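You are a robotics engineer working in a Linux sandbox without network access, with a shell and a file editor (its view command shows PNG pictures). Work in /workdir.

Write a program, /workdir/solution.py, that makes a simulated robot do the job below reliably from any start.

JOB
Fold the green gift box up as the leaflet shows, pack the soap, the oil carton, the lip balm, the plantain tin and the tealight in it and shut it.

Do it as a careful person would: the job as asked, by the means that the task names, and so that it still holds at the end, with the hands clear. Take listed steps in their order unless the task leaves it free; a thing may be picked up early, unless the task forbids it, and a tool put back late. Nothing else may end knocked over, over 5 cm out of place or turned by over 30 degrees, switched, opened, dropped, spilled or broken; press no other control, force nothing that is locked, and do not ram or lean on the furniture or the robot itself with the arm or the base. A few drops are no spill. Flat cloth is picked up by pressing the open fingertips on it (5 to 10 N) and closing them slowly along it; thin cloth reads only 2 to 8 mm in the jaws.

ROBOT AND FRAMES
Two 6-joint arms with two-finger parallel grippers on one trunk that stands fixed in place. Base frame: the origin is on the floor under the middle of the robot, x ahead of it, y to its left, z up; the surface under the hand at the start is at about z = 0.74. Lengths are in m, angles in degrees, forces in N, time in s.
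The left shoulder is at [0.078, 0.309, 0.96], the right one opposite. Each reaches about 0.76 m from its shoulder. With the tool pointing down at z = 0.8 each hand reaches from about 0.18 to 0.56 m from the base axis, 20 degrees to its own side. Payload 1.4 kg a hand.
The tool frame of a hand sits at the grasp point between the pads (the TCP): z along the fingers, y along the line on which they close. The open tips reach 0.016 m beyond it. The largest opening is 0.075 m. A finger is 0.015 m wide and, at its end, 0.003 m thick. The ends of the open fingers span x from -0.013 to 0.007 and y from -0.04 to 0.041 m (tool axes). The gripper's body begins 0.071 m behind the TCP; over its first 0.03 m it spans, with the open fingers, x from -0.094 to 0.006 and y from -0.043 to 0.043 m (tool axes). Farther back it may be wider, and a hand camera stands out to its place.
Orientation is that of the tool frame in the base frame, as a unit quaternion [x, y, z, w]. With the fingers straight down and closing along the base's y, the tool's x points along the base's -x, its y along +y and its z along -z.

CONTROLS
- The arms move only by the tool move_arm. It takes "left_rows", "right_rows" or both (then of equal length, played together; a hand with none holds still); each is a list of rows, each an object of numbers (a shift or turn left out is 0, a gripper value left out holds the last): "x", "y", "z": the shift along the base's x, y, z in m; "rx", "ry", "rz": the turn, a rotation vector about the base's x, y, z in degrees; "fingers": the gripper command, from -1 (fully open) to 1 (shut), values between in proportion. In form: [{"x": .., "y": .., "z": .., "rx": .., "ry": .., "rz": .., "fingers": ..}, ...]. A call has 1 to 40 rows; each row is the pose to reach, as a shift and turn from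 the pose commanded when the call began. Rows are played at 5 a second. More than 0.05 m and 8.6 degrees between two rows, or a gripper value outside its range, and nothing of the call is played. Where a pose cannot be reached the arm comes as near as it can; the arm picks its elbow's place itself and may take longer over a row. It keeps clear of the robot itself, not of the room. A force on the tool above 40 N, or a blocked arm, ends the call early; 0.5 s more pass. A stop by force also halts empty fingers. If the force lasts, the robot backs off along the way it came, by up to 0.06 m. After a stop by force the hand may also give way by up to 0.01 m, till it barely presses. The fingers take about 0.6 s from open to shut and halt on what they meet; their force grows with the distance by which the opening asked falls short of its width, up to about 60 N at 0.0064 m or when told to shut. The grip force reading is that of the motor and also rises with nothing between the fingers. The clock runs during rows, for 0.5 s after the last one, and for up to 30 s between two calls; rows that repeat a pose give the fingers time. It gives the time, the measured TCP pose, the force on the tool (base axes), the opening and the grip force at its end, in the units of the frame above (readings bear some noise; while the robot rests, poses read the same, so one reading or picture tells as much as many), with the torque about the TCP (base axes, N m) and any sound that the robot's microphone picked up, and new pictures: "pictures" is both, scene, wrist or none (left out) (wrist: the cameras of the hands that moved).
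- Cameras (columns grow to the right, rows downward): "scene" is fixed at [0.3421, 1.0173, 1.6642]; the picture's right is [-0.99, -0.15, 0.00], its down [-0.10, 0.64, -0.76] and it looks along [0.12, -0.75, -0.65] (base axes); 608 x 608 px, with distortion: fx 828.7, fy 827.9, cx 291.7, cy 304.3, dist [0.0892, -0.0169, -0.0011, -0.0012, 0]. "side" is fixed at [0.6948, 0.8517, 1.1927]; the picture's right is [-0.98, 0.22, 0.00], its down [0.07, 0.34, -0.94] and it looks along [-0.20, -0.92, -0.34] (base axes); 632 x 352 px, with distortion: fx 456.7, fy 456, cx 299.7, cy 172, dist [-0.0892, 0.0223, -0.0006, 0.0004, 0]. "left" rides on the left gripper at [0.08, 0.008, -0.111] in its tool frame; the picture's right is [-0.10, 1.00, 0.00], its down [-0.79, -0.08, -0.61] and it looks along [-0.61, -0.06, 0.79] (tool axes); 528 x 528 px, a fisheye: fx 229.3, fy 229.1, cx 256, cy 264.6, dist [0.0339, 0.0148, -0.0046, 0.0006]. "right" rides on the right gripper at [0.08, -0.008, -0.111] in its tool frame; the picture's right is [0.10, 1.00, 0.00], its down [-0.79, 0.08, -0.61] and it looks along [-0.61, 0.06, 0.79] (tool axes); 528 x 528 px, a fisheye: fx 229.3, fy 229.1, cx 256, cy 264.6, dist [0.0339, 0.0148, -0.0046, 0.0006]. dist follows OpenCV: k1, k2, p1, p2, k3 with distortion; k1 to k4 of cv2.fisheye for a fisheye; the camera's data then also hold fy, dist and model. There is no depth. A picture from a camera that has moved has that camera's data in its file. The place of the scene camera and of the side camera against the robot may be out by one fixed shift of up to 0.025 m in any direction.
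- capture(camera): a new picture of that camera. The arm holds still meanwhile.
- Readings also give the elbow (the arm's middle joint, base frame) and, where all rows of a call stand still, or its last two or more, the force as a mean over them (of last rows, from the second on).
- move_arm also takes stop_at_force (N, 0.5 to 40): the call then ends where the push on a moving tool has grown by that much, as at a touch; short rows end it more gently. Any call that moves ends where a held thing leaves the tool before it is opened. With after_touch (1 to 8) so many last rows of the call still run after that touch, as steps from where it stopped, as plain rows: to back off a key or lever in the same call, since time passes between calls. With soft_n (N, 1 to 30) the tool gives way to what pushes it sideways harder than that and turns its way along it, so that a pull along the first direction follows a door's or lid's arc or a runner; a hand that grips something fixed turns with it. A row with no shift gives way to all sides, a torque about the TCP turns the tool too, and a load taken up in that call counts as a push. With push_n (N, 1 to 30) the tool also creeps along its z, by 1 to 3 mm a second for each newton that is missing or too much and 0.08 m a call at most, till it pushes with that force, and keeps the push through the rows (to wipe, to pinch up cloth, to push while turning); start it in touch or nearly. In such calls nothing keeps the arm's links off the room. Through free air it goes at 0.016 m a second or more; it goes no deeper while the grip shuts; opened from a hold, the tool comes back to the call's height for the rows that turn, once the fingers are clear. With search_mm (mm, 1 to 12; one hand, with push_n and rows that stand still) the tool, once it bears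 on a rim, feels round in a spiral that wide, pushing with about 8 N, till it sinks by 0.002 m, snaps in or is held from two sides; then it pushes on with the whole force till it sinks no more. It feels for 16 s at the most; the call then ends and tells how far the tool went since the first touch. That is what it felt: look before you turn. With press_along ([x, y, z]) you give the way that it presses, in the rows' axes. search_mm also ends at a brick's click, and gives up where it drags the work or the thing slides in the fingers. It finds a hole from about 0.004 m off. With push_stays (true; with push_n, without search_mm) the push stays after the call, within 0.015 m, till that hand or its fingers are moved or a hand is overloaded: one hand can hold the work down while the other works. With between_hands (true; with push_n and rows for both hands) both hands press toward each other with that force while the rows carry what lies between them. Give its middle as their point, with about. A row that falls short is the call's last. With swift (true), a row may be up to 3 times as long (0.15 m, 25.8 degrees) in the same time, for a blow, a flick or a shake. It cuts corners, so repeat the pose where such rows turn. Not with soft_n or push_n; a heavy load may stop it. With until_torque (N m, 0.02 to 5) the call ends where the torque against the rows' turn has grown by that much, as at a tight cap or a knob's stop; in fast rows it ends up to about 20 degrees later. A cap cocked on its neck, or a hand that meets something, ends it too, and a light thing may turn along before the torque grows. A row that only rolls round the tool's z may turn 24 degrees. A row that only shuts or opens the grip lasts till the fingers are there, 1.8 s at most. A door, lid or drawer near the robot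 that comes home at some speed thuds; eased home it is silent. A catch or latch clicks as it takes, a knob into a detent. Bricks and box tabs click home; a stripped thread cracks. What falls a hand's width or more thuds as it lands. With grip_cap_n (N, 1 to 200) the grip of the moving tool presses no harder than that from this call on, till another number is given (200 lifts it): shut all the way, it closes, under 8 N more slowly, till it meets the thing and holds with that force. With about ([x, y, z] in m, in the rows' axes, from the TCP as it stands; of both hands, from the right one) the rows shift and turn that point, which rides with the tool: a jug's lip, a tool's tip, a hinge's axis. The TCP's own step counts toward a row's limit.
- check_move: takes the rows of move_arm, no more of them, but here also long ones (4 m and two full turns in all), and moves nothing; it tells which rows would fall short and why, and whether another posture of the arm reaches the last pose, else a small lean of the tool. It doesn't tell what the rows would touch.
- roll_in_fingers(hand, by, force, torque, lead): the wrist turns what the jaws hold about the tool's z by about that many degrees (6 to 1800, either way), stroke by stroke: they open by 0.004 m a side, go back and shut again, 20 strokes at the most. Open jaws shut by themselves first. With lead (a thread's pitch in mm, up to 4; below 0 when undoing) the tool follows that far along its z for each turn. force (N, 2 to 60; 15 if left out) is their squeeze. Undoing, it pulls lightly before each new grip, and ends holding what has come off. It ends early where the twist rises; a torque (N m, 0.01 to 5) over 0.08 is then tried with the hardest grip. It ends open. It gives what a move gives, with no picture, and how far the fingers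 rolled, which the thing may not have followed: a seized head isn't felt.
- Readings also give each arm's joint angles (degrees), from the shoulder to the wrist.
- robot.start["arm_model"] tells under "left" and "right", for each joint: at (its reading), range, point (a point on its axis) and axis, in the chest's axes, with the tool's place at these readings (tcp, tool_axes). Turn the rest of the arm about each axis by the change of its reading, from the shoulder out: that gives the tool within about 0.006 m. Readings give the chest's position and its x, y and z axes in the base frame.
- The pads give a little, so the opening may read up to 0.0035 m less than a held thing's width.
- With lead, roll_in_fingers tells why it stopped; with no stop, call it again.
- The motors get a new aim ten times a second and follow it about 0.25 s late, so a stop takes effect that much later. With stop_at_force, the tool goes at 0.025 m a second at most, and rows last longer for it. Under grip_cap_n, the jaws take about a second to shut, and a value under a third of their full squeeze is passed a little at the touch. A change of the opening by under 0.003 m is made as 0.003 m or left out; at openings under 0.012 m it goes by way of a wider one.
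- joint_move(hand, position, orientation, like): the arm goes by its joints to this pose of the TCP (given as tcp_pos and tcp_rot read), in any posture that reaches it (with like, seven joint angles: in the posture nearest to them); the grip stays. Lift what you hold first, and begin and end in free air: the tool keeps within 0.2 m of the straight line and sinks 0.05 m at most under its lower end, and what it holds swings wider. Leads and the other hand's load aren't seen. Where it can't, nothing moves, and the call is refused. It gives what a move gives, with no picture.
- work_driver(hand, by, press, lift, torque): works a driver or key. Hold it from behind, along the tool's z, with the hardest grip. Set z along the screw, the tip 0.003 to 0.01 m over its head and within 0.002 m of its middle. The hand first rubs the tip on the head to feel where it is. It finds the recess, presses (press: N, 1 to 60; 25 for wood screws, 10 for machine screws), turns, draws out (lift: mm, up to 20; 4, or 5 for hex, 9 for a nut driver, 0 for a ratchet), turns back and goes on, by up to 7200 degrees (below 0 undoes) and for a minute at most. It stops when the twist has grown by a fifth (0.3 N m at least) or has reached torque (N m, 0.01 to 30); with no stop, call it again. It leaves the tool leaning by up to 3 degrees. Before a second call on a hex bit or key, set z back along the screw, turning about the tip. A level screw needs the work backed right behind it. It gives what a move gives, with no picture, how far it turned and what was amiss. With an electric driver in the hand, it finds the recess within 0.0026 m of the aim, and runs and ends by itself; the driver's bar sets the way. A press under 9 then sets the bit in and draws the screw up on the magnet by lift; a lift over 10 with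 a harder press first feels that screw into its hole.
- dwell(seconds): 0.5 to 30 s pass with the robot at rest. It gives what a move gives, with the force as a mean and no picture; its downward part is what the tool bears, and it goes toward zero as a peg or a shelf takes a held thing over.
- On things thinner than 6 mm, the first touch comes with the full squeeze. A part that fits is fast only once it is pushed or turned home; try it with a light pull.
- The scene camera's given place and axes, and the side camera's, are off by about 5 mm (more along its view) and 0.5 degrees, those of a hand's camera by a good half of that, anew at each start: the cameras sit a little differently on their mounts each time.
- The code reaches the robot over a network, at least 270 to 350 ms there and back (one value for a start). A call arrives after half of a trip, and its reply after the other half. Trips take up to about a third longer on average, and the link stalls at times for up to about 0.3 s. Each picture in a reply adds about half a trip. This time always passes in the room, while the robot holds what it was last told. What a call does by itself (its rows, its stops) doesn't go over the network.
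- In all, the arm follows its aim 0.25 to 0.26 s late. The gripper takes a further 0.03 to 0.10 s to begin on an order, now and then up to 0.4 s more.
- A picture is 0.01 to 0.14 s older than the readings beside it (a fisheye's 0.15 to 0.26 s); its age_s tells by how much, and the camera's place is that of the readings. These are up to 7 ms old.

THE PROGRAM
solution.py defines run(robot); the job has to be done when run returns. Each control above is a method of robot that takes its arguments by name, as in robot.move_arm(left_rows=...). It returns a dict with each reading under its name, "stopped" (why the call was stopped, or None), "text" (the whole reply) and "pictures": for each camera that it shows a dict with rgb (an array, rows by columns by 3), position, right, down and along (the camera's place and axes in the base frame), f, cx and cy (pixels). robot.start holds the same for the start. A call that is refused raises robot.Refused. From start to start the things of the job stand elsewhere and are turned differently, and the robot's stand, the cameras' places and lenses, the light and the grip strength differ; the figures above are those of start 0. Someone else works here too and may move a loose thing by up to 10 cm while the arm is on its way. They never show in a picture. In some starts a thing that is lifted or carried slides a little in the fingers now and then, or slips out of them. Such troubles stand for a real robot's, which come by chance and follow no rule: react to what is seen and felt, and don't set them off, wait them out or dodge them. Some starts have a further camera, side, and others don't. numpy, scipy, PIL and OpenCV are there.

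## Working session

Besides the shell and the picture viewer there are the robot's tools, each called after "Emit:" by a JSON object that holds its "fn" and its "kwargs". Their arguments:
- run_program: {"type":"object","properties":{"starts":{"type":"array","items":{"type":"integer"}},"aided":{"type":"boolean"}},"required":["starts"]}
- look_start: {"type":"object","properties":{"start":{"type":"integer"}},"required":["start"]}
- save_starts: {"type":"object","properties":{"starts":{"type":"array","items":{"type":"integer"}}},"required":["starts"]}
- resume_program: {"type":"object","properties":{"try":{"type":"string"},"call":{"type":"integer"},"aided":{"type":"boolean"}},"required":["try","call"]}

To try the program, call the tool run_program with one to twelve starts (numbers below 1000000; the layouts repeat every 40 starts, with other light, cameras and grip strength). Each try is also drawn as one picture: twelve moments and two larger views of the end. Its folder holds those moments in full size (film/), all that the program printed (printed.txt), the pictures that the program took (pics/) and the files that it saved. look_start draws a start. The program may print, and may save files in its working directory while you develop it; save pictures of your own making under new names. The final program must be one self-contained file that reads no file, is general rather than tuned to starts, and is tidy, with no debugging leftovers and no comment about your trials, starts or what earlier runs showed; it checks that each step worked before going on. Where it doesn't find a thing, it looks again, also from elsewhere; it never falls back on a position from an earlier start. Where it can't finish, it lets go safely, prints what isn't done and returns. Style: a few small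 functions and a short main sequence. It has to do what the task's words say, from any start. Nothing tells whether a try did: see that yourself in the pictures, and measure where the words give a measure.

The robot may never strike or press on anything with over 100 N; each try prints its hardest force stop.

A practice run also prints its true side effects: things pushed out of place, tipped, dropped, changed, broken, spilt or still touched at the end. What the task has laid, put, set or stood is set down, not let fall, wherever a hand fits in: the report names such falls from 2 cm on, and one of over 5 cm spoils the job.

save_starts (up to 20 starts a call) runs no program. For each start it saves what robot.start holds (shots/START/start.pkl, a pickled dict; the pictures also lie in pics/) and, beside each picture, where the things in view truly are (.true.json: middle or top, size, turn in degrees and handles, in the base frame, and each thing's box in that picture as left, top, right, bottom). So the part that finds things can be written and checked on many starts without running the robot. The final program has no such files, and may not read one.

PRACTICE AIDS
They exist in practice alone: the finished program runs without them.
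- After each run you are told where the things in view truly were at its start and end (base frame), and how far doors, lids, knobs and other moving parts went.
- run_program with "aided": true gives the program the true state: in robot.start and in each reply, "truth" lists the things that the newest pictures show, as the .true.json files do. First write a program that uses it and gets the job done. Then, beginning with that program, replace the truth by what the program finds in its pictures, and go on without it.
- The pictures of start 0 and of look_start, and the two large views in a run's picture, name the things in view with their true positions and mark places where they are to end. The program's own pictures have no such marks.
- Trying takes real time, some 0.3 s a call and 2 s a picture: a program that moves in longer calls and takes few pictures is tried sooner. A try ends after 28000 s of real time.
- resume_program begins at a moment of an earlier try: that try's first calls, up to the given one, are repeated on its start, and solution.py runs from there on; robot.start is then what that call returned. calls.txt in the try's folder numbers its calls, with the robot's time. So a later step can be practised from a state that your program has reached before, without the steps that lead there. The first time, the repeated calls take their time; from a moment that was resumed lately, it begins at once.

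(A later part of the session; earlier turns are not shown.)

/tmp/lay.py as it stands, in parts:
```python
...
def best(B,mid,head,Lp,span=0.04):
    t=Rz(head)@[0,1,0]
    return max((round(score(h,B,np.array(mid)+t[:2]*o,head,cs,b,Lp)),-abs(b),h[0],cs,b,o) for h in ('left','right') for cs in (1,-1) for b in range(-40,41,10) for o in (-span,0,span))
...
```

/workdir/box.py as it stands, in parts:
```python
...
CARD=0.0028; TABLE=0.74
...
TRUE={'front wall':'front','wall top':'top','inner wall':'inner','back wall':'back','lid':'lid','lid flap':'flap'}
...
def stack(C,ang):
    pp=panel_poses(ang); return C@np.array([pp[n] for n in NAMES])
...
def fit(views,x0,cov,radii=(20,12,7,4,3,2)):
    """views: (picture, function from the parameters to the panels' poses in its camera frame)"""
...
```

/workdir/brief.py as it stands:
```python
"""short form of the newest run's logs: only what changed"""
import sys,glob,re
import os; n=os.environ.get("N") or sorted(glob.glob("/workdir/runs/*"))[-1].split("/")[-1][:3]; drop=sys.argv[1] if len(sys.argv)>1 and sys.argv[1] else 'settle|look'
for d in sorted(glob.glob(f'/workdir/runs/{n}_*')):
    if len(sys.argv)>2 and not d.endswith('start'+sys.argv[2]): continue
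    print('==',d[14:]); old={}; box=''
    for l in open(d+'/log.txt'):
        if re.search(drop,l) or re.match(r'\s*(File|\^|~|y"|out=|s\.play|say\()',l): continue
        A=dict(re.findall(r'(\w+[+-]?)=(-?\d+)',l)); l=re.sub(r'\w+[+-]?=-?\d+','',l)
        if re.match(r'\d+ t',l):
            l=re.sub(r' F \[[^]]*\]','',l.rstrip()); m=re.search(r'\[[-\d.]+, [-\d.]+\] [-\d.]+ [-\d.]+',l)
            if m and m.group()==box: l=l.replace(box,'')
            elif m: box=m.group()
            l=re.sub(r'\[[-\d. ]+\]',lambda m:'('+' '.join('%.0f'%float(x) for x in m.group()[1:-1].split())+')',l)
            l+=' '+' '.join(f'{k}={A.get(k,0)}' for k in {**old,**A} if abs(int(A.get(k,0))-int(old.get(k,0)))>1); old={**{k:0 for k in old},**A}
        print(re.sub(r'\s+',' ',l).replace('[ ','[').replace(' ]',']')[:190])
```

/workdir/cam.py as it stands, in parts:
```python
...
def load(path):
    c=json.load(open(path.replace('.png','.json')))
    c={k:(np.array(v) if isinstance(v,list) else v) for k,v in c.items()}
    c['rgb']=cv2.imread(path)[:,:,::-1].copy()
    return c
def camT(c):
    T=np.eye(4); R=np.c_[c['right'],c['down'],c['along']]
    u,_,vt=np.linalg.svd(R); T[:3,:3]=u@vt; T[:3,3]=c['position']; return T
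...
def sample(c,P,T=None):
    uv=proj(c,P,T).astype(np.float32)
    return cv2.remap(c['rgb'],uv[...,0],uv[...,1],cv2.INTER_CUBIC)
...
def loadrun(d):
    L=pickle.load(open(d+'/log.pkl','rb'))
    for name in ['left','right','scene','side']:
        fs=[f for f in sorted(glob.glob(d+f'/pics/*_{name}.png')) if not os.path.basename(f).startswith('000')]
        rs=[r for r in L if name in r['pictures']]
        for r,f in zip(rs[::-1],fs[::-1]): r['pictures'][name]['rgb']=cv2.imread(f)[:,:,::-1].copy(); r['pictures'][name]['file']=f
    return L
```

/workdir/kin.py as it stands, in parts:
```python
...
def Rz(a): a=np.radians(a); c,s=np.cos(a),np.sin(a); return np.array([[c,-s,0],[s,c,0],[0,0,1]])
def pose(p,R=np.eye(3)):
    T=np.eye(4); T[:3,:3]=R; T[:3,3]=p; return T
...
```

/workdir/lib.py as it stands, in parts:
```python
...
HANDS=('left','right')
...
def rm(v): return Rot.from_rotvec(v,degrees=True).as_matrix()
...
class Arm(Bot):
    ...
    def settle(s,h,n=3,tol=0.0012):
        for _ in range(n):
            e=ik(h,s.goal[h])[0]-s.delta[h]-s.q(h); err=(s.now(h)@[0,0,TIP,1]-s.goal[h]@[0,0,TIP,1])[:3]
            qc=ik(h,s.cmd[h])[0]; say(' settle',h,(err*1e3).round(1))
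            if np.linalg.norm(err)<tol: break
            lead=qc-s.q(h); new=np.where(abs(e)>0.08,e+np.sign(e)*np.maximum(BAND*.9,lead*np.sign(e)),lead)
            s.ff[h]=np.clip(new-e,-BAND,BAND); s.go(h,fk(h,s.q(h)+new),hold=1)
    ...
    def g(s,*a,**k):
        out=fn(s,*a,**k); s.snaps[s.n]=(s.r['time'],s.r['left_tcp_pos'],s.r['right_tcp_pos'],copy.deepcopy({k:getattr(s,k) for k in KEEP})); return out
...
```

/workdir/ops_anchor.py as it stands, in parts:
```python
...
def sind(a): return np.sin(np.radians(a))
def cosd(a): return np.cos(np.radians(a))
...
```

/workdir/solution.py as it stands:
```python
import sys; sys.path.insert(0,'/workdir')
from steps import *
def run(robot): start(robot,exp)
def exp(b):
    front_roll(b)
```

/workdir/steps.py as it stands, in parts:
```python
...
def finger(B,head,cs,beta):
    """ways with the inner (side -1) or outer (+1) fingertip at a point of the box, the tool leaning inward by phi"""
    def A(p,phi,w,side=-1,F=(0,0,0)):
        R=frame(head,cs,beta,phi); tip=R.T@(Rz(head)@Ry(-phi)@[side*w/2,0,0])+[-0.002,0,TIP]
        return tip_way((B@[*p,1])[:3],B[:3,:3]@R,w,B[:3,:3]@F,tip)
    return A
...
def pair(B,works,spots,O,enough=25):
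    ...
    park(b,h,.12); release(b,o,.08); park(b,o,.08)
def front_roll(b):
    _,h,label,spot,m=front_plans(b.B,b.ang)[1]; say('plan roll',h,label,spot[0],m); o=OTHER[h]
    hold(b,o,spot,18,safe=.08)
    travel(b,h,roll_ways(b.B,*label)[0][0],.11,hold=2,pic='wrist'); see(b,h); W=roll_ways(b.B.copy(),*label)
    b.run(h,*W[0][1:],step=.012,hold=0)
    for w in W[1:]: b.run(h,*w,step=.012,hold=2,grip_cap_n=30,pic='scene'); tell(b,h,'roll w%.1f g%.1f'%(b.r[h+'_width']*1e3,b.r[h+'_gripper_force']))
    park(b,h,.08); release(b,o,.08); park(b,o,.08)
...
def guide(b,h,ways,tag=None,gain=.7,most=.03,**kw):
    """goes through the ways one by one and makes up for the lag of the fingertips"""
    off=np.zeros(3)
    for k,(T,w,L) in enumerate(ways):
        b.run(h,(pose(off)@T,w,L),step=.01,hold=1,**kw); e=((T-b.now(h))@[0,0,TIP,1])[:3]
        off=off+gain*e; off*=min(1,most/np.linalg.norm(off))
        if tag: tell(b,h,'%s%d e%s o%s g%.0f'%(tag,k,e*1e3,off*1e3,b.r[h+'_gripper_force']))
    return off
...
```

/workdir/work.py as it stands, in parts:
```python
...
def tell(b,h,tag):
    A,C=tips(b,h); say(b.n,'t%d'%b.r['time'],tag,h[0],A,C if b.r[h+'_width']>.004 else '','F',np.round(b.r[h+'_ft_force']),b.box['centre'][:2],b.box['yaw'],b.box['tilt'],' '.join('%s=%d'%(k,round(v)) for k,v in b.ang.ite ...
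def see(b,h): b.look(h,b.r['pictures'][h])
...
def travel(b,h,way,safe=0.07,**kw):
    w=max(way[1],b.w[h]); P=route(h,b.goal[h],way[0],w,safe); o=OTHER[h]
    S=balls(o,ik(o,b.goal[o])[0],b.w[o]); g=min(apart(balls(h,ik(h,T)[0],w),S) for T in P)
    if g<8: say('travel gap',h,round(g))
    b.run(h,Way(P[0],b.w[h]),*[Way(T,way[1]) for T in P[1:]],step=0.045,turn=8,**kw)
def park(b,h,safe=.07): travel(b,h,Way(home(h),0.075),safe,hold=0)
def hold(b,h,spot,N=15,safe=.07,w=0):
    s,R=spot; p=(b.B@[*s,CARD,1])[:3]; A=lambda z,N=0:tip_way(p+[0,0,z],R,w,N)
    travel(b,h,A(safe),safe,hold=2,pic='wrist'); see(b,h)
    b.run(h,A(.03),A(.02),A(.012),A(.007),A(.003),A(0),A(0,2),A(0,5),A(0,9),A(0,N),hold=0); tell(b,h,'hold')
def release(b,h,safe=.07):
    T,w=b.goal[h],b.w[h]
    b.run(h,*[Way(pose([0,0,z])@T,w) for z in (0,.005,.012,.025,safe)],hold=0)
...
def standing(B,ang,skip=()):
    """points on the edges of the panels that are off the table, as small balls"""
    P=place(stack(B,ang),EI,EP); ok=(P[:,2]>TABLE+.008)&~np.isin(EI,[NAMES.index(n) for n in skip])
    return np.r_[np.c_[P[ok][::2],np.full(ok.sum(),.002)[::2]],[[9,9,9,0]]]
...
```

```bash
cd /workdir; tail -5 runs/056_start34/calls.txt | cut -c1-200; ls runs/056_start34 runs/056_start34/pics | tail -40; N=056 python3 brief.py | tail -25 | cut -c1-260 | sed 's/ e(.*) o([^)]*)//'; sed -n '3,10p;60,84p;112,118p' steps.py
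```

```text
277 949.1 s move_arm
278 953.5 s move_arm
279 956.4 s move_arm
280 960.7 s move_arm
281 961.1 s capture
runs/056_start34:
calls.txt
film
film.png
log.pkl
log.txt
look250_right.png
look252_left.png
look259_right.png
look261_left.png
pics
printed.txt
snaps.pkl
solution.py

runs/056_start34/pics:
304_right.json
304_right.png
307_left.json
307_left.png
309_scene.json
309_scene.png
314_right.json
314_right.png
316_left.json
316_left.png
332_left.json
332_left.png
332_scene.json
332_scene.png
338_scene.json
338_scene.png
== 056_start34
resumed /workdir/runs/054_start34/snaps.pkl 249 
plan front left (1, 10, 0, 90.1, 15) (0, -0.055) (50, 38, 32) 
251 t877 hold r (-10 -57 1) [0.388, -0.022] 178.0 0 bear-=81 wing-=86 fear-=81 side-=75 top=81 inner=9 flap=86 wing+=90 bear+=-8 side+=69 fear+=82
253 t887 pinch w2.5 l (-2 120 36) [0.389, -0.021] 178.0 0 top=84
254 t891 turn l (-2 94 80) [0.389, -0.021] 178.0 5 top=65 inner=5 fear+=84 back=6 front=35
255 t895 rest l (-4 112 110) (-3 64 96) [0.389, -0.021] 178.0 0 top=75 inner=8 fear+=82 back=0 front=16
plan roll left (-1, 0, 0) (0, -0.055) (66, 26, 37) 
260 t917 hold r (-6 -59 3) [0.392, -0.015] 178.0 0 side+=84
263 t925 a0 g0 l (-3 111 18) (-2 43 49) [0.392, -0.014] 178.0 0 front=18
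264 t927 a1 g0 l (-2 106 29) (-1 37 58) [0.392, -0.014] 178.0 1 front=27
265 t928 a2 g1 l (-3 101 36) (-0 30 61) front=38
266 t930 a3 g0 l (-2 76 45) (0 6 70) [0.392, -0.014] 178.0 0 fear-=93 top=73 fear+=86 front=73
267 t931 a4 g0 l (-1 71 44) (1 0 69) fear-=102 top=71 fear+=91 front=80
268 t933 a5 g12 l (-0 71 39) (1 17 62) fear-=97 fear+=88
269 t935 a6 g22 l (-1 71 38) (1 18 50) fear-=103 top=80 inner=12 fear+=97
270 t936 a7 g21 l (0 68 40) (2 13 42) fear-=113 top=82 side+=87 fear+=106 front=86
271 t938 a8 g23 l (1 70 40) (2 15 37) fear-=108 top=87 side+=90 fear+=102
272 t939 a9 g22 l (2 76 40) (3 21 36) fear-=92 top=92 fear+=89 front=80
273 t940 a10 g21 l (2 77 38) (4 23 36) fear-=89 front=78
274 t942 a11 g20 l (2 79 38) (4 24 36) 
275 t943 a12 g20 l (2 81 36) (3 26 36) [0.393, -0.014] 178.0 0 front=75
276 t945 sq g33.6 l (2 81 39) (3 27 39) 
277 t947 open l (3 83 37) (4 29 38) top=90 inner=19
282 t960 end l (-187 482 211) (-144 420 209) [0.402, -0.011] 175.0 0 fear-=81 side-=82 top=87 inner=8 side+=84 front=46
def resync(b,h):
    b.cmd[h]=read(b.r,h); b.load[h]=np.zeros(6); b.ff[h]=np.zeros(6); b.w[h]=.075
    for k in range(3):
        try: b.note(b.robot.move_arm(**{h+'_rows':[dict(z=z,fingers=-1) for z in (.01,.025,.045,.06)]},pictures='none',grip_cap_n=200))
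        except b.robot.Refused as e: say('refused',str(e)[:80])
        if b.r[h+'_tcp_pos'][2]>.82: break
    T=pose([0,0,.005])@read(b.r,h)
    b.note(b.robot.joint_move(hand=h,position=T[:3,3].tolist(),orientation=Rot.from_matrix(T[:3,:3]).as_quat().tolist())); b.cmd[h]=T; b.goal[h]=b.now(h)
def finger(B,head,cs,beta):
    """ways with the inner (side -1) or outer (+1) fingertip at a point of the box, the tool leaning inward by phi"""
    def A(p,phi,w,side=-1,F=(0,0,0)):
        R=frame(head,cs,beta,phi); tip=R.T@(Rz(head)@Ry(-phi)@[side*w/2,0,0])+[-0.002,0,TIP]
        return tip_way((B@[*p,1])[:3],B[:3,:3]@R,w,B[:3,:3]@F,tip)
    return A
def holds(h,B,spots,O):
    out=[]
    for s,tilt,turn,roll in itertools.product(spots,(0,15,30,42),(-35,0,35),(-60,0,60)):
        p=(B@[*s,CARD,1])[:3]; R=toward(h,p,tilt,turn,roll); m,S=sweep(h,[tip_way(p,R,0)])
        if m>5: out.append((min(m,apart(S,O)+15),S,(s,R),abs(tilt-15)*.05+abs(roll)*.02+abs(turn)*.02+max(0,.3-np.linalg.norm((p-SH[h])[:2]))*200))
    return out
def pair(B,works,spots,O,enough=25):
    best=(-999,); H={}; W=[]
    for h,ways,cost,label in works:
        m,S=sweep(h,ways)
        if m>0: W.append((min(m,enough)-cost,m,S,h,cost,label))
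    for top,m,S,h,cost,label in sorted(W,key=lambda x:-x[0]):
        if top<=best[0]: break
        if h not in H: H[h]=holds(OTHER[h],B,spots,O)
        for mh,Sh,hold,ch in H[h]:
            if min(m,mh,enough)-cost-ch<=best[0]: continue
            g=apart(S,Sh)-22; s=min(m,mh,g,enough)-cost-ch
            if s>best[0]: best=(s,h,label,hold,(round(m),round(mh),round(g)))
    return best
def pinch(B,panel,point,head,cs):
    """ways that keep the fingertips at a point of a panel; the tool points along head in the flat blank, turned by tau"""
    def A(ang,w,tau=0,back=0,ask=None):
        R=Rz(head+tau)@np.array([[0,0,1],[-cs,0,0],[0,-cs,0]])
        T=B@panel_poses(ang)[panel]@pose(np.array([*point,CARD/2])-R@[-0.002,0,TIP+back],R)
        return T,w,np.zeros(6)
    return A
```

```bash
cd /workdir; cat > /tmp/tab.py <<'E'
import pickle,glob,numpy as np
for f in sorted(glob.glob('runs/0[45]*/log.pkl')):
    L=pickle.load(open(f,'rb')); best=None; a={}
    for r in L:
        for t in r.get('truth',[]):
            n=t['name'].replace('green gift box','').strip()
            if 'now' in t: a[n]=t['now']
        if 'inner wall' in a:
            F,T,I=np.radians([a['front wall'],a['wall top'],a['inner wall']])
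            v=66.5+49*np.cos(F)+6.9*np.cos(F+T)+50.1*np.cos(F+T+I); z=1.4+49*np.sin(F)+6.9*np.sin(F+T)+50.1*np.sin(F+T+I)
            d=np.hypot(v-59.6,z-.3)
            if best is None or d<best[0]: best=(round(d,1),round(v,1),round(z,1),np.degrees([F,T,I]).round(1),r['n'])
    print(f,best)
E
python3 /tmp/tab.py
```

```text
runs/040_start34/log.pkl (np.float64(112.3), np.float64(171.4), np.float64(11.6), array([-0.3, -1.1, 13.6]), 153)
runs/041_start34/log.pkl (np.float64(112.3), np.float64(171.4), np.float64(11.6), array([-0.3, -1.1, 13.6]), 153)
runs/042_start34/log.pkl (np.float64(83.1), np.float64(11.4), np.float64(68.0), array([93.2, 28.6, 44.6]), 223)
runs/043_start34/log.pkl (np.float64(105.1), np.float64(101.6), np.float64(96.6), array([52.6, 12.3, 22.3]), 237)
runs/044_start34/log.pkl (np.float64(88.8), np.float64(40.3), np.float64(87.0), array([73.7, 26.5, 40.5]), 235)
runs/045_start34/log.pkl (np.float64(4.3), np.float64(58.5), np.float64(4.4), array([ 90.7,  53.1, 124.1]), 248)Traceback (most recent call last):
  File "/tmp/tab.py", line 9, in <module>
    F,T,I=np.radians([a['front wall'],a['wall top'],a['inner wall']])
                      ~^^^^^^^^^^^^^^
KeyError: 'front wall'
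```

```bash
cd /workdir; cat >> steps.py <<'E'
def roll_way(B,cs,beta,u=0,r=25,zq=25):
    A=finger(B,90,cs,beta)
    def push(f,s=30,out=0,up=0,w=74,lean=40,F=0):
        return A((u,(66.5+s*cosd(f)+1.4*sind(f)+out)/1e3,(1.4+s*sind(f)-1.4*cosd(f)+up)/1e3),-lean,w/1e3,1,(0,-F*sind(f),F*cosd(f)*.5))
    def at(a,Fv=0,Fz=0,less=0,back=0):
        t=np.interp(a,[0,105,165,180],[0,98,98,92]); Q=np.array([67.9+back,zq])
        d=np.array([66.5-6.9*sind(t)-r*sind(a)+(1.4+back)*cosd(a),50.4+6.9*cosd(t)+r*cosd(a)+(1.4+back)*sind(a)])-Q
        return A((u,*Q/1e3),-np.degrees(np.arctan2(d[1],-d[0])),(np.hypot(*d)-less)/1e3,1,(0,-Fv,-Fz))
    return push,at
def front_roll(b,h='left',label=(-1,0,0)):
    o=OTHER[h]; push,A=roll_way(b.B,*label); works=[(h,[push(45,out=15),push(90),A(95),A(180)],0,0)]
    _,_,_,spot,m=pair(b.B,works,[(u,v) for u in (-.05,0,.05) for v in (-.04,-.055)],standing(b.B,b.ang)); say(spot[0],m)
    hold(b,o,spot,18,safe=.08); f=b.ang['front']
    travel(b,h,push(f,out=30,up=30),.11,hold=2,pic='wrist'); see(b,h); push,A=roll_way(b.B.copy(),*label)
    b.run(h,push(f,out=22),step=.01,hold=0); b.settle(h,1)
    guide(b,h,[push(f,out=6),push(f+8,F=2),push(65,F=5),push(78,F=7),push(86,s=27,F=8),push(90,s=25,F=9),push(90,s=25,F=9,w=60),
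      A(90,7,2),A(97,4,6),A(106,2,10),A(118,2,11,1),A(130,3,9,1),A(142,4,7,1),A(154,4,5,1),A(166,4,4,1.5),A(180,3,3,2)],'a',most=.02,gain=.5,grip_cap_n=30)
    b.run(h,A(180,0,5,9),hold=3,grip_cap_n=40,pic='both'); tell(b,h,'sq w%.1f g%.1f'%(b.r[h+'_width']*1e3,b.r[h+'_gripper_force']))
    b.run(h,A(180,back=10),hold=2,grip_cap_n=200); tell(b,h,'open'); release(b,h,.08)
    park(b,h,.1); release(b,o,.08); park(b,o,.08); b.cap('scene'); tell(b,h,'end')
E
N=054 python3 brief.py | cut -c1-220; N=053 python3 brief.py | cut -c1-220
```

```text
== 054_start34
resumed /workdir/runs/046_start34/snaps.pkl 238 
left 1 -20 [-25, -25, -25] 
left 1 -10 [-27, -27, -27] 
left 1 0 [-29, -29, -29] 
left 1 10 [-32, -32, -32] 
left 1 20 [-36, -36, -36] 
left -1 -20 [18, -2, -29] 
left -1 -10 [-16, -24, -38] 
left -1 0 [-21, -34, -61] 
left -1 10 [-31, -56, -81] 
left -1 20 [-53, -76, -97] 
right 1 -20 [-1, -1, -1] 
right 1 -10 [-3, -3, -3] 
right 1 0 [-5, -5, -5] 
right 1 10 [-9, -9, -9] 
right 1 20 [-20, -20, -20] 
right -1 -20 [25, 13, -1] 
right -1 -10 [22, 16, 1] 
right -1 0 [-16, -16, -16] 
right -1 10 [-43, -43, -43] 
right -1 20 [-70, -70, -70] 
right -1 -10 12.810481849003136 
240 t839 rest r (0 160 66) (1 85 66) [0.382, -0.027] 178.0 0 bear-=81 wing-=86 fear-=70 side-=76 top=32 inner=7 flap=86 wing+=90 bear+=-8 side+=68 fear+=82
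243 t846 grip w66.0 g1.2 r (-2 155 1) (-1 89 1) [0.382, -0.03] 178.0 0 top=34 inner=10
244 t847 half w45.5 g0.2 r (2 127 25) (2 88 1) top=77 inner=21
245 t849 lean w15.5 g0.0 r (1 96 11) (2 87 -2) [0.382, -0.029] 178.0 0 fear-=86 top=128 inner=19 fear+=86
246 t857 squash d27 to159 w12.0/11.4 g0.1 r (2 94 8) (2 87 -2) fear-=90 side-=75 top=138 inner=16 fear+=90
247 t861 rest r (-2 166 69) (-2 91 68) [0.385, -0.025] 178.0 0 fear-=81 top=81 inner=9 fear+=82
249 t866 end r (-71 -397 205) (-106 -463 206) 
== 053_start34
resumed /workdir/runs/052_start34/snaps.pkl 246 
247 t840 loose w13.0 g6.9 l (-52 68 22) (-52 55 22) [0.428, 0.01] -180.0 2 bear-=81 wing-=86 fear-=90 back=2 side-=87 top=50 front=90 inner=122 flap=86 wing+=90 bear+=75 side+=76 fear+=91
(np.float64(18.144781763331345), 0.08, 45, 60, 0) 
252 t853 over r (87 60 62) [0.42, 0.012] -179.0 1 top=52 side+=88
253 t854 N2 r (88 61 60) 
STOP 254 stopped in row 4 (left hand): 
255 t859 N6 r (88 60 58) 
256 t860 N10 r (88 60 57) [0.42, 0.012] -179.0 2 top=56
257 t862 N15 r (86 60 54) [0.421, 0.012] -179.0 1 top=60 inner=115
258 t864 N20 r (86 58 50) [0.421, 0.012] -178.0 2 top=70 inner=107
STOP 259 stopped in row 4 (right hand): the force on the tool passed its limit at 40 N (the readings are from after the stop); the commanded pose is now the measured one 
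Exception: stop 
 
```

Emit:
{"fn": "resume_program", "kwargs": {"try": "056_start34", "call": 280, "aided": true}}

```text
start 34: the program ran to its end; ended at 1020 s after 29 calls; force stops 0; side effects: none; picture: runs/059_start34/film.png
truly, at the start (base frame, m): green gift box middle [0.405, 0.019, 0.741], turned 167.0 degrees; soap middle [0.338, 0.381, 0.75], turned -9.0 degrees; green gift box inside top [0.405, 0.017, 0.743], turned 167.0 degrees; oil carton middle [0.383, -0.374, 0.751], turned -83.0 degrees; lip balm middle [0.336, -0.292, 0.751], turned 177.0 degrees; plantain tin middle [0.372, 0.285, 0.749], turned -25.0 degrees; tealight middle [0.435, 0.294, 0.748], turned -90.0 degrees; green gift box right back ear middle [0.262, -0.04, 0.741], turned to 0.0 degrees (shut 90.0, open 0.0); green gift box right lid wing middle [0.251, -0.13, 0.741], turned to 0.0 degrees (shut 90.0, open 0.0); green gift box right front ear middle [0.304, 0.138, 0.741], turned to -0.0 degrees (shut 90.0, open 0.0); green gift box back wall middle [0.384, -0.07, 0.741], turned to -0.0 degrees (shut 90.0, open 0.0); green gift box right side middle [0.282, 0.048, 0.741], turned to 0.0 degrees (shut 90.0, open 0.0); green gift box lid middle [0.364, -0.154, 0.741], turned to 0.0 degrees (shut 90.0, open 0.0); green gift box wall top middle [0.433, 0.134, 0.741], turned to -0.0 degrees (shut 90.0, open 0.0); green gift box front wall middle [0.426, 0.107, 0.741], turned to -0.0 degrees (shut 90.0, open 0.0); green gift box inner wall middle [0.439, 0.161, 0.741], turned to 0.0 degrees (shut 90.0, open 0.0)
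truly, at the end (base frame, m): green gift box middle [0.405, -0.009, 0.741], turned 174.0 degrees; soap middle [0.338, 0.381, 0.75], turned -9.0 degrees; green gift box inside top [0.405, -0.011, 0.743], turned 174.0 degrees; oil carton middle [0.383, -0.374, 0.751], turned -83.0 degrees; lip balm middle [0.337, -0.308, 0.751], turned 178.0 degrees; plantain tin middle [0.372, 0.285, 0.749], turned -25.0 degrees; tealight middle [0.435, 0.294, 0.748], turned -90.0 degrees; green gift box lid flap middle [0.381, -0.249, 0.762], turned to 85.4 degrees (shut 90.0, open 0.0); lid middle [0.13, 0.76, 0.974], turned -140.0 degrees; lavender oil bottle middle [0.13, 0.76, 0.94], turned -140.0 degrees; green gift box right lid wing middle [0.29, -0.179, 0.76], turned to 86.4 degrees (shut 90.0, open 0.0); green gift box lid middle [0.388, -0.186, 0.742], turned to -0.4 degrees (shut 90.0, open 0.0); green gift box left lid wing middle [0.484, -0.198, 0.76], turned to 90.1 degrees (shut 90.0, open 0.0); desk fan middle [0.391, 0.825, 1.099], turned -176.0 degrees; green gift box back wall middle [0.396, -0.1, 0.742], turned to 0.3 degrees (shut 90.0, open 0.0); green gift box right back ear middle [0.323, -0.069, 0.768], turned to 80.9 degrees (shut 90.0, open 0.0)
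truly, parts that move: green gift box right back ear turns from 90 (shut) to 0 (open) degrees: 0 at the start, 0 to 81 on the way, 80.9 at the end; green gift box right lid wing turns from 90 (shut) to 0 (open) degrees: 0 at the start, 0 to 86.5 on the way, 86.4 at the end; green gift box right front ear turns from 90 (shut) to 0 (open) degrees: -0 at the start, -0 to 112.6 on the way, 84.5 at the end; green gift box back wall turns from 90 (shut) to 0 (open) degrees: -0 at the start, -0 to 13.8 on the way, 0.3 at the end; green gift box right side turns from 90 (shut) to 0 (open) degrees: 0 at the start, 0 to 91.6 on the way, 86.3 at the end; green gift box lid turns from 90 (shut) to 0 (open) degrees: 0 at the start, -0.4 to 0.7 on the way, -0.4 at the end; green gift box wall top turns from 90 (shut) to 0 (open) degrees: -0 at the start, -0 to 98.7 on the way, 78.7 at the end; green gift box front wall turns from 90 (shut) to 0 (open) degrees: -0 at the start, -0.1 to 91.5 on the way, 52.1 at the end
```

```bash
cd /workdir; python3 brief.py | sed 's/ e(.*) o([^)]*)//' | cut -c1-220
```

```text
== 059_start34
resumed /workdir/runs/056_start34/snaps.pkl 282 
(0, -0.055) (54, 38, 26) 
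284 t969 hold r (-8 -57 -1) [0.403, -0.009] 175.0 0 bear-=81 wing-=86 fear-=81 side-=82 top=87 front=46 inner=8 flap=85 wing+=90 bear+=-9 side+=84 fear+=89
288 t978 a0 g0 l (-3 94 20) (-3 36 68) [0.404, -0.008] 175.0 0 top=82 fear+=82
289 t979 a1 g0 l (-1 85 25) (-0 27 72) front=51
290 t981 a2 g0 l (-2 78 29) (-1 21 77) fear-=84 side-=80 front=64 fear+=85
291 t982 a3 g0 l (-1 72 31) (-1 15 80) fear-=95 top=74 front=78 fear+=91
292 t983 a4 g0 l (-2 68 31) (-2 11 80) fear-=102 top=71 front=84 fear+=97
293 t985 a5 g0 l (-2 66 31) (-1 9 80) fear-=107 top=69 front=89 fear+=103
294 t986 a6 g2 l (-2 66 31) (-1 20 71) fear-=109 front=92 fear+=105
295 t987 a7 g2 l (-2 67 30) (-1 34 59) top=71 inner=11
296 t989 a8 g1 l (-1 68 30) (-1 36 55) side-=86 inner=15
297 t991 a9 g1 l (-1 70 22) (-0 37 43) fear-=99 side-=92 top=91 inner=18 side+=92 fear+=97
STOP 298 stopped in row 2 (left hand): 
299 t995 a10 g2 l (-1 69 3) (-1 40 16) fear-=90 top=99 inner=51 side+=90 fear+=90
300 t996 a11 g4 l (-2 67 8) (-2 40 16) [0.405, -0.007] 175.0 1 inner=57
301 t997 a12 g18 l (-2 66 17) (-2 40 23) [0.405, -0.007] 175.0 5 inner=59 back=5
302 t998 a13 g27 l (-1 66 27) (-1 41 31) [0.406, -0.008] 175.0 9 back=9
303 t1000 a14 g25 l (-1 67 29) (-1 41 32) [0.406, -0.008] 175.0 10 
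304 t1001 a15 g28 l (0 69 29) (0 44 31) 
305 t1003 sq w24.3 g33.0 l (-0 69 18) (-1 44 19) [0.402, -0.004] 176.0 4 inner=62 back=4
306 t1005 open l (0 70 22) (0 39 22) [0.403, 0.001] 175.0 1 inner=51 back=1
311 t1019 end l (-199 479 203) (-155 418 202) [0.405, -0.009] 174.0 0 fear-=84 side-=86 top=79 front=52 inner=32 side+=86 fear+=84
```

```bash
cd /workdir; ls runs/059_start34/pics runs/054_start34/pics; python3 - <<'E'
import cv2,glob
a=cv2.imread(sorted(glob.glob('runs/054_start34/pics/*_right.png'))[-1]); b=cv2.imread(sorted(glob.glob('runs/059_start34/pics/*_left.png'))[-1])
import numpy as np
cv2.imwrite('v/a.png',cv2.resize(np.hstack([a,b]),None,fx=1.5,fy=1.5,interpolation=cv2.INTER_CUBIC))
E
```

```text
runs/054_start34/pics:
291_left.json
291_left.png
293_right.json
293_right.png
300_right.json
300_right.png
302_scene.json
302_scene.png

runs/059_start34/pics:
339_right.json
339_right.png
342_left.json
342_left.png
362_left.json
362_left.png
362_scene.json
362_scene.png
368_scene.json
368_scene.png
```

View /workdir/v/a.png

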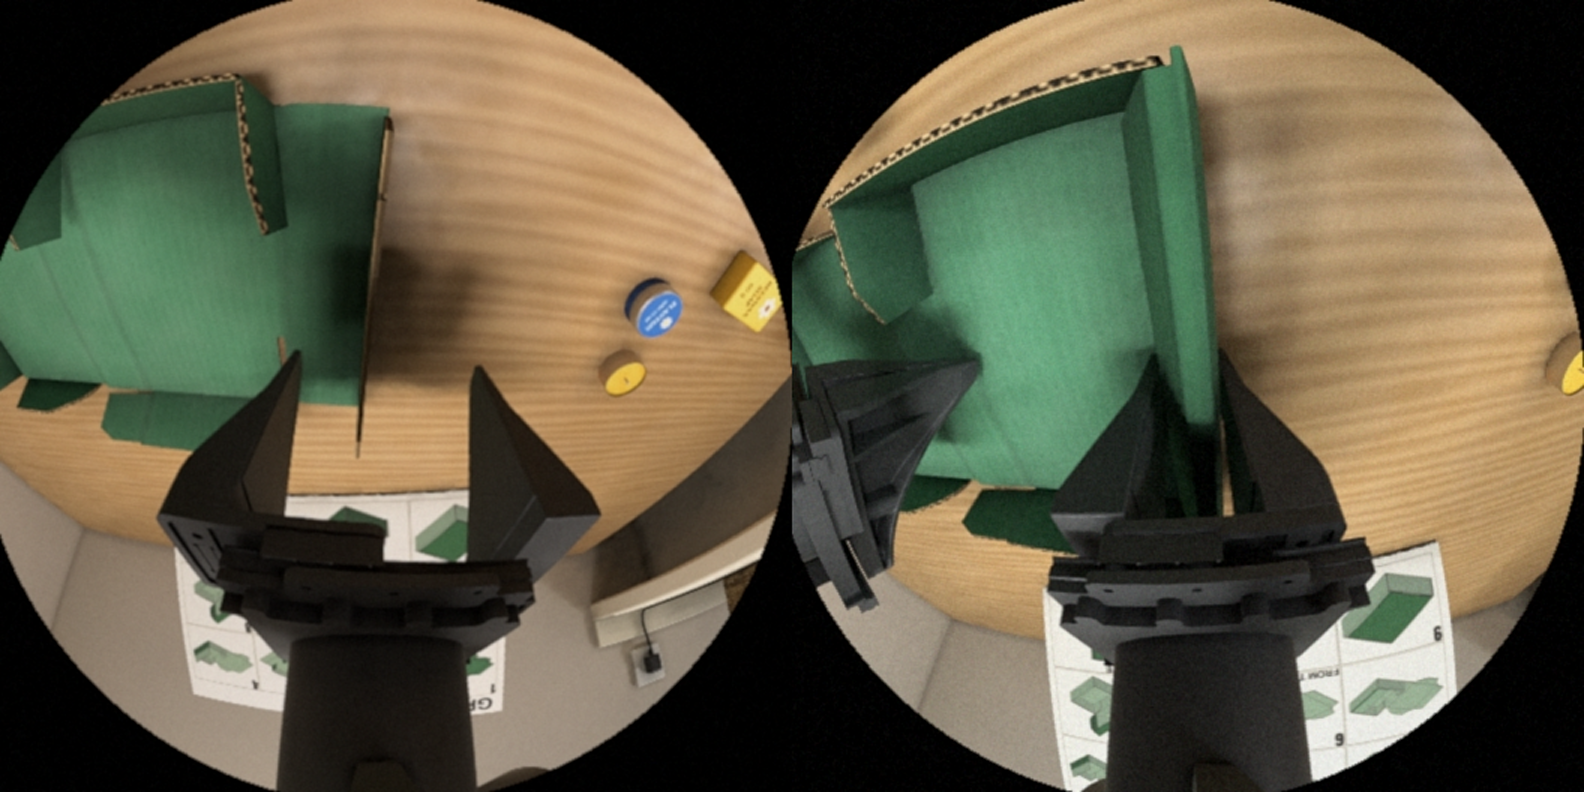

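```bash
cd /workdir; cat cam.py | head -50; ls runs/036_start34/pics runs/041_start34/pics | tr '\n' ' '; python3 - <<'E'
import json,glob
print(json.load(open(sorted(glob.glob('runs/036_start34/pics/*left.json'))[0])))
print([ (t['name'],{k:v for k,v in t.items() if k not in('name',)}) for t in json.load(open(glob.glob('shots/34/pics/*scene.true.json')[0]))][:3] if isinstance(json.load(open(glob.glob('shots/34/pics/*scene.true.json')[0])),list) else 0)
E
```

```text
import numpy as np, cv2, json, pickle
def load(path):
    c=json.load(open(path.replace('.png','.json')))
    c={k:(np.array(v) if isinstance(v,list) else v) for k,v in c.items()}
    c['rgb']=cv2.imread(path)[:,:,::-1].copy()
    return c
def camT(c):
    T=np.eye(4); R=np.c_[c['right'],c['down'],c['along']]
    u,_,vt=np.linalg.svd(R); T[:3,:3]=u@vt; T[:3,3]=c['position']; return T
def proj_c(c,P):
    x,y,z=P[...,0],P[...,1],P[...,2]; d=c.get('dist',np.zeros(5))
    if c.get('model')=='fisheye':
        r=np.hypot(x,y)+1e-12; t=np.arctan2(r,z); t2=t*t
        s=t*(1+t2*(d[0]+t2*(d[1]+t2*(d[2]+t2*d[3]))))/r
        a,b=x*s,y*s
    else:
        a,b=x/z,y/z; r2=a*a+b*b; k=1+r2*(d[0]+r2*(d[1]+r2*d[4]))
        a,b=a*k+2*d[2]*a*b+d[3]*(r2+2*a*a),b*k+d[2]*(r2+2*b*b)+2*d[3]*a*b
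    return np.stack([c['f']*a+c['cx'],c.get('fy',c['f'])*b+c['cy']],-1)
def proj(c,P,T=None):
    T=camT(c) if T is None else T
    return proj_c(c,(np.asarray(P)-T[:3,3])@T[:3,:3])
def rays_c(c,uv):
    uv=np.asarray(uv,float); K=np.array([[c['f'],0,c['cx']],[0,c.get('fy',c['f']),c['cy']],[0,0,1]])
    if c.get('model')=='fisheye':
        a=(uv[...,0]-c['cx'])/c['f']; b=(uv[...,1]-c['cy'])/c['fy']; r=np.hypot(a,b)+1e-12; t=r.copy(); d=c['dist']
        for _ in range(12):
            t2=t*t; t=r/(1+t2*(d[0]+t2*(d[1]+t2*(d[2]+t2*d[3]))))
        return np.stack([a/r*np.sin(t),b/r*np.sin(t),np.cos(t)],-1)
    p=cv2.undistortPoints(uv.reshape(-1,1,2),K,np.array(c['dist'],float)).reshape(uv.shape)
    v=np.concatenate([p,np.ones(p.shape[:-1]+(1,))],-1); return v/np.linalg.norm(v,axis=-1,keepdims=True)
def sample(c,P,T=None):
    uv=proj(c,P,T).astype(np.float32)
    return cv2.remap(c['rgb'],uv[...,0],uv[...,1],cv2.INTER_CUBIC)
def pinhole(c,look,up,fov=50,n=600,T=None):
    T=camT(c) if T is None else T
    z=np.asarray(look)-T[:3,3]; z/=np.linalg.norm(z); x=np.cross(z,up); x/=np.linalg.norm(x); y=np.cross(z,x)
    g=np.linspace(-1,1,n)*np.tan(np.radians(fov/2)); X,Y=np.meshgrid(g,g)
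    return sample(c,T[:3,3]+z+X[...,None]*x+Y[...,None]*y,T)
import glob, os
def loadrun(d):
    L=pickle.load(open(d+'/log.pkl','rb'))
    for name in ['left','right','scene','side']:
        fs=[f for f in sorted(glob.glob(d+f'/pics/*_{name}.png')) if not os.path.basename(f).startswith('000')]
        rs=[r for r in L if name in r['pictures']]
        for r,f in zip(rs[::-1],fs[::-1]): r['pictures'][name]['rgb']=cv2.imread(f)[:,:,::-1].copy(); r['pictures'][name]['file']=f
    return L
runs/036_start34/pics: 000_left.json 000_left.png 000_right.json 000_right.png 000_scene.json 000_scene.png 000_side.json 000_side.png 004_right.json 004_right.png 012_right.json 012_right.png 020_right.json 020_right.png 029_right.json 029_right.png 038_right.json 038_right.png 044_right.json 044_right.png 050_right.json 050_right.png 056_right.json 056_right.png 061_right.json 061_right.png 063_right.json 063_right.png 071_right.json 071_right.png 079_right.json 079_right.png 084_right.json 084_right.png 089_right.json 089_right.png 094_right.json 094_right.png 096_right.json 096_right.png 103_right.json 103_right.png 108_right.json 108_right.png 113_right.json 113_right.png 117_right.json 117_right.png 119_right.json 119_right.png 126_right.json 126_right.png 131_right.json 131_right.png 135_right.json 135_right.png 140_right.json 140_right.png 146_right.json 146_right.png 147_right.json 147_right.png 154_right.json 154_right.png 161_right.json 161_right.png 167_right.json 167_right.png 172_right.json 172_right.png 177_right.json 177_right.png 181_right.json 181_right.png 184_left.json 184_left.png 190_left.json 190_left.png  runs/041_start34/pics: 196_right.json 196_right.png 200_right.json 200_right.png 202_right.json 202_right.png 205_left.json 205_left.png 214_right.json 214_right.png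 216_left.json 216_left.png 225_left.json 225_left.png 228_right.json 228_right.png 237_left.json 237_left.png 239_right.json 239_right.png 248_right.json 248_right.png 252_right.json 252_right.png 254_right.json 254_right.png 257_left.json 257_left.png 260_scene.json 260_scene.png 265_right.json 265_right.png 267_left.json 267_left.png 269_scene.json 269_scene.png 270_scene.json 270_scene.png 271_scene.json 271_scene.png 272_scene.json 272_scene.png 273_scene.json 273_scene.png 277_scene.json 277_scene.png {'position': [0.2127, 0.1709, 1.1119], 'right': [0.1056, 0.9944, 0.0055], 'down': [0.7821, -0.0864, 0.6172], 'along': [0.6142, -0.0609, -0.7868], 'f': 229.3, 'cx': 256.0, 'cy': 264.6, 'fy': 229.1, 'dist': [0.0339, 0.0148, -0.0046, 0.0006], 'model': 'fisheye', 'age_s': 0.206}
0
```

```bash
cd /workdir; cat > /tmp/slot.py <<'E'
import sys; sys.path.insert(0,'/workdir')
from lib import *
L=cam.loadrun('runs/036_start34'); ang={}; out=[]
for r in L:
    for t in r.get('truth',[]):
        n=t['name'].replace('green gift box','').strip()
        if n in TRUE and 'now' in t: ang[TRUE[n]]=t['now']
        if n=='': B=pose([*t['centre'][:2],TABLE],Rz(t['yaw']-180))
    for h,c in r['pictures'].items():
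        if h in HANDS and 'rgb' in c:
            T0=camT(c); g=lambda x:T0@pose(x[:3]*1e-3,rm(x[3:]))
            d=min(np.linalg.norm(T0[:3,3]-(B@[s*.055,.06,0,1])[:3]) for s in (1,-1))
            if d>.19: continue
            x,cov,n,m=fit([(c,lambda x:stack(np.linalg.inv(g(x))@B,ang))],np.zeros(6),np.diag([100,100,100,16,16,16.]),(25,20,14,10,6,4,3,2))
            U,V=np.meshgrid(np.arange(-110,110,.2),np.arange(80,45,-.2))
            P=np.stack([U/1e3,V/1e3,U*0+CARD,U*0+1],-1)@B.T
            im=cam.sample(c,P[...,:3],g(x))[:,:,::-1].copy()
            for v in range(50,80,5): im[int((80-v)*5),::20]=(255,255,255) if v==60 else (0,0,0)
            cv2.putText(im,'%d %d/%d d%.2f'%(r['n'],n,m,d),(450,20),0,.6,(0,0,255),2); out.append((d,im))
out.sort(key=lambda x:x[0]); cv2.imwrite('v/a.png',np.vstack([o[1] for o in out[:6]]))
E
python3 /tmp/slot.py
```

```text
(no output)
```

View /workdir/v/a.png

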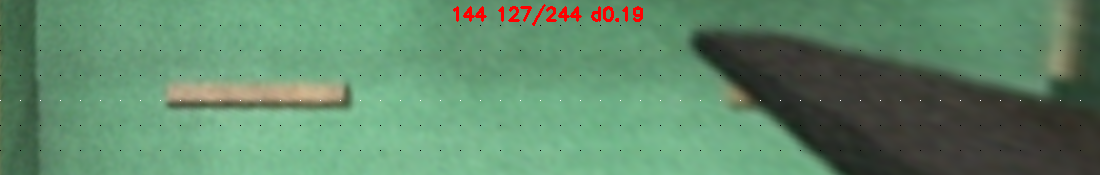

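```bash
cd /workdir; cat >> steps.py <<'E'
def snap(b,h='left',label=(-1,0,0),z=.014,cap=45):
    A=finger(b.B.copy(),90,*label[:2]); u=label[2]
    def at(lean,w,shut=False,back=0,N=0,up=0):
        T,w,L=A((u,.068+back,z+up),-lean,w,1,(0,0,-N)); return T,0 if shut else w,L
    def say_(tag): tell(b,h,tag+' w%.1f g%.1f'%(b.r[h+'_width']*1e3,b.r[h+'_gripper_force']))
    b.run(h,at(0,.034,back=.002),step=.01,hold=1,grip_cap_n=30); b.settle(h,2); say_('at')
    b.run(h,at(0,.024,True),hold=4,grip_cap_n=cap); say_('shut')
    for l,w in ((5,.022),(10,.019),(15,.016),(20,.013),(25,.012),(12,.011),(0,.01)):
        b.run(h,at(l,w,True,N=3),hold=1,turn=3,grip_cap_n=cap); say_('rock%d'%l)
    b.run(h,at(0,.01,True),hold=3,grip_cap_n=12,pic='both'); say_('light')
    b.run(h,at(0,.03,back=.01),hold=2,grip_cap_n=200); say_('open'); release(b,h,.08); say_('up')
E
sed -i 's/front_roll(b)/snap(b)/' solution.py; grep -n "" runs/059_start34/calls.txt | sed -n '296,304p'
```

```text
296:296 993.3 s move_arm
297:297 995.3 s move_arm
298:298 996.5 s move_arm
299:299 997.7 s move_arm
300:300 998.9 s move_arm
301:301 1000.1 s move_arm
302:302 1001.3 s move_arm
303:303 1003.6 s move_arm
304:304 1005.6 s move_arm
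```

Emit:
{"fn": "resume_program", "kwargs": {"try": "059_start34", "call": 298, "aided": true}}

```text
start 34: the program ran to its end; ended at 1020 s after 12 calls; force stops 0; side effects: none; picture: runs/060_start34/film.png
truly, at the start (base frame, m): green gift box middle [0.405, 0.019, 0.741], turned 167.0 degrees; soap middle [0.338, 0.381, 0.75], turned -9.0 degrees; green gift box inside top [0.405, 0.017, 0.743], turned 167.0 degrees; oil carton middle [0.383, -0.374, 0.751], turned -83.0 degrees; lip balm middle [0.336, -0.292, 0.751], turned 177.0 degrees; plantain tin middle [0.372, 0.285, 0.749], turned -25.0 degrees; tealight middle [0.435, 0.294, 0.748], turned -90.0 degrees; green gift box right back ear middle [0.262, -0.04, 0.741], turned to 0.0 degrees (shut 90.0, open 0.0); green gift box right lid wing middle [0.251, -0.13, 0.741], turned to 0.0 degrees (shut 90.0, open 0.0); green gift box right front ear middle [0.304, 0.138, 0.741], turned to -0.0 degrees (shut 90.0, open 0.0); green gift box back wall middle [0.384, -0.07, 0.741], turned to -0.0 degrees (shut 90.0, open 0.0); green gift box right side middle [0.282, 0.048, 0.741], turned to 0.0 degrees (shut 90.0, open 0.0); green gift box lid middle [0.364, -0.154, 0.741], turned to 0.0 degrees (shut 90.0, open 0.0); green gift box wall top middle [0.433, 0.134, 0.741], turned to -0.0 degrees (shut 90.0, open 0.0); green gift box front wall middle [0.426, 0.107, 0.741], turned to -0.0 degrees (shut 90.0, open 0.0); green gift box inner wall middle [0.439, 0.161, 0.741], turned to 0.0 degrees (shut 90.0, open 0.0)
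truly, at the end (base frame, m): green gift box middle [0.405, -0.006, 0.741], turned 175.0 degrees; soap middle [0.338, 0.381, 0.75], turned -9.0 degrees; green gift box inside top [0.404, -0.008, 0.743], turned 175.0 degrees; oil carton middle [0.383, -0.374, 0.751], turned -83.0 degrees; plantain tin middle [0.372, 0.285, 0.749], turned -25.0 degrees; tealight middle [0.435, 0.294, 0.748], turned -90.0 degrees; green gift box back wall middle [0.397, -0.097, 0.742], turned to 0.2 degrees (shut 90.0, open 0.0); green gift box wall top middle [0.41, 0.057, 0.791], turned to 81.5 degrees (shut 90.0, open 0.0); green gift box right back ear middle [0.324, -0.067, 0.767], turned to 80.8 degrees (shut 90.0, open 0.0); green gift box inner wall middle [0.41, 0.054, 0.767], turned to 97.6 degrees (shut 90.0, open 0.0); green gift box front wall middle [0.41, 0.061, 0.766], turned to 89.5 degrees (shut 90.0, open 0.0); green gift box left front ear middle [0.483, 0.051, 0.767], turned to 89.6 degrees (shut 90.0, open 0.0); green gift box right front ear middle [0.337, 0.064, 0.767], turned to 89.6 degrees (shut 90.0, open 0.0); green gift box right side middle [0.303, 0.003, 0.766], turned to 88.8 degrees (shut 90.0, open 0.0); green gift box left back ear middle [0.503, -0.105, 0.766], turned to -9.4 degrees (shut 90.0, open 0.0); green gift box left side middle [0.506, -0.015, 0.766], turned to 88.7 degrees (shut 90.0, open 0.0)
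truly, parts that move: green gift box right back ear turns from 90 (shut) to 0 (open) degrees: 0 at the start, 0 to 80.8 on the way, 80.8 at the end; green gift box right lid wing turns from 90 (shut) to 0 (open) degrees: 0 at the start, 0 to 86.4 on the way, 86.4 at the end; green gift box right front ear turns from 90 (shut) to 0 (open) degrees: -0 at the start, -0 to 109.3 on the way, 89.6 at the end; green gift box back wall turns from 90 (shut) to 0 (open) degrees: -0 at the start, -0.1 to 1.6 on the way, 0.2 at the end; green gift box right side turns from 90 (shut) to 0 (open) degrees: 0 at the start, 0 to 91.6 on the way, 88.8 at the end; green gift box lid turns from 90 (shut) to 0 (open) degrees: 0 at the start, -0.3 to 0 on the way, -0.1 at the end; green gift box wall top turns from 90 (shut) to 0 (open) degrees: -0 at the start, -0 to 98.7 on the way, 81.5 at the end; green gift box front wall turns from 90 (shut) to 0 (open) degrees: -0 at the start, -0 to 91.5 on the way, 89.5 at the end
```

```bash
cd /workdir; python3 brief.py | sed 's/ e(.*) o([^)]*)//' | cut -c1-220
```

```text
== 060_start34
resumed /workdir/runs/059_start34/snaps.pkl 300 
301 t998 at w32.3 g1.8 l (-1 69 15) (-1 36 14) [0.405, -0.007] 175.0 0 bear-=81 wing-=86 fear-=90 side-=91 top=98 front=90 inner=52 flap=85 wing+=90 bear+=-9 side+=90 fear+=90
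302 t1000 shut w17.5 g42.4 l (1 68 18) (1 51 18) [0.405, -0.008] 175.0 2 side-=88 top=80 inner=88 side+=88 back=2
303 t1002 rock5 w9.0 g40.9 l (0 69 14) (0 60 15) [0.406, -0.007] 175.0 1 top=71 inner=109 back=0
304 t1004 rock10 w9.0 g41.9 l (1 70 14) (1 62 15) [0.407, -0.004] 177.0 3 
305 t1005 rock15 w9.2 g43.7 l (0 71 14) (-0 62 15) [0.409, -0.001] 178.0 6 
306 t1007 rock20 w9.5 g44.2 l (1 70 13) (1 61 15) [0.41, 0.002] 179.0 9 
307 t1008 rock25 w9.2 g42.6 l (-0 70 13) (-0 61 16) [0.41, 0.004] 178.0 16 
308 t1011 rock12 w8.8 g41.2 l (-1 68 13) (-1 60 14) [0.408, 0.0] 177.0 8 top=74 inner=107
309 t1013 rock0 w8.5 g42.2 l (-0 68 14) (-0 59 14) [0.405, -0.004] 175.0 0 top=76 inner=104
310 t1015 light w8.5 g41.8 l (-1 68 14) (-1 60 14) [0.405, -0.006] 175.0 0 
NOTE 311 ['heard: click, click'] 
311 t1018 open w29.5 g0.0 l (-0 79 15) (-0 50 14) top=82 inner=98
312 t1020 up w29.5 g0.0 l (6 76 93) (6 46 93) 
```

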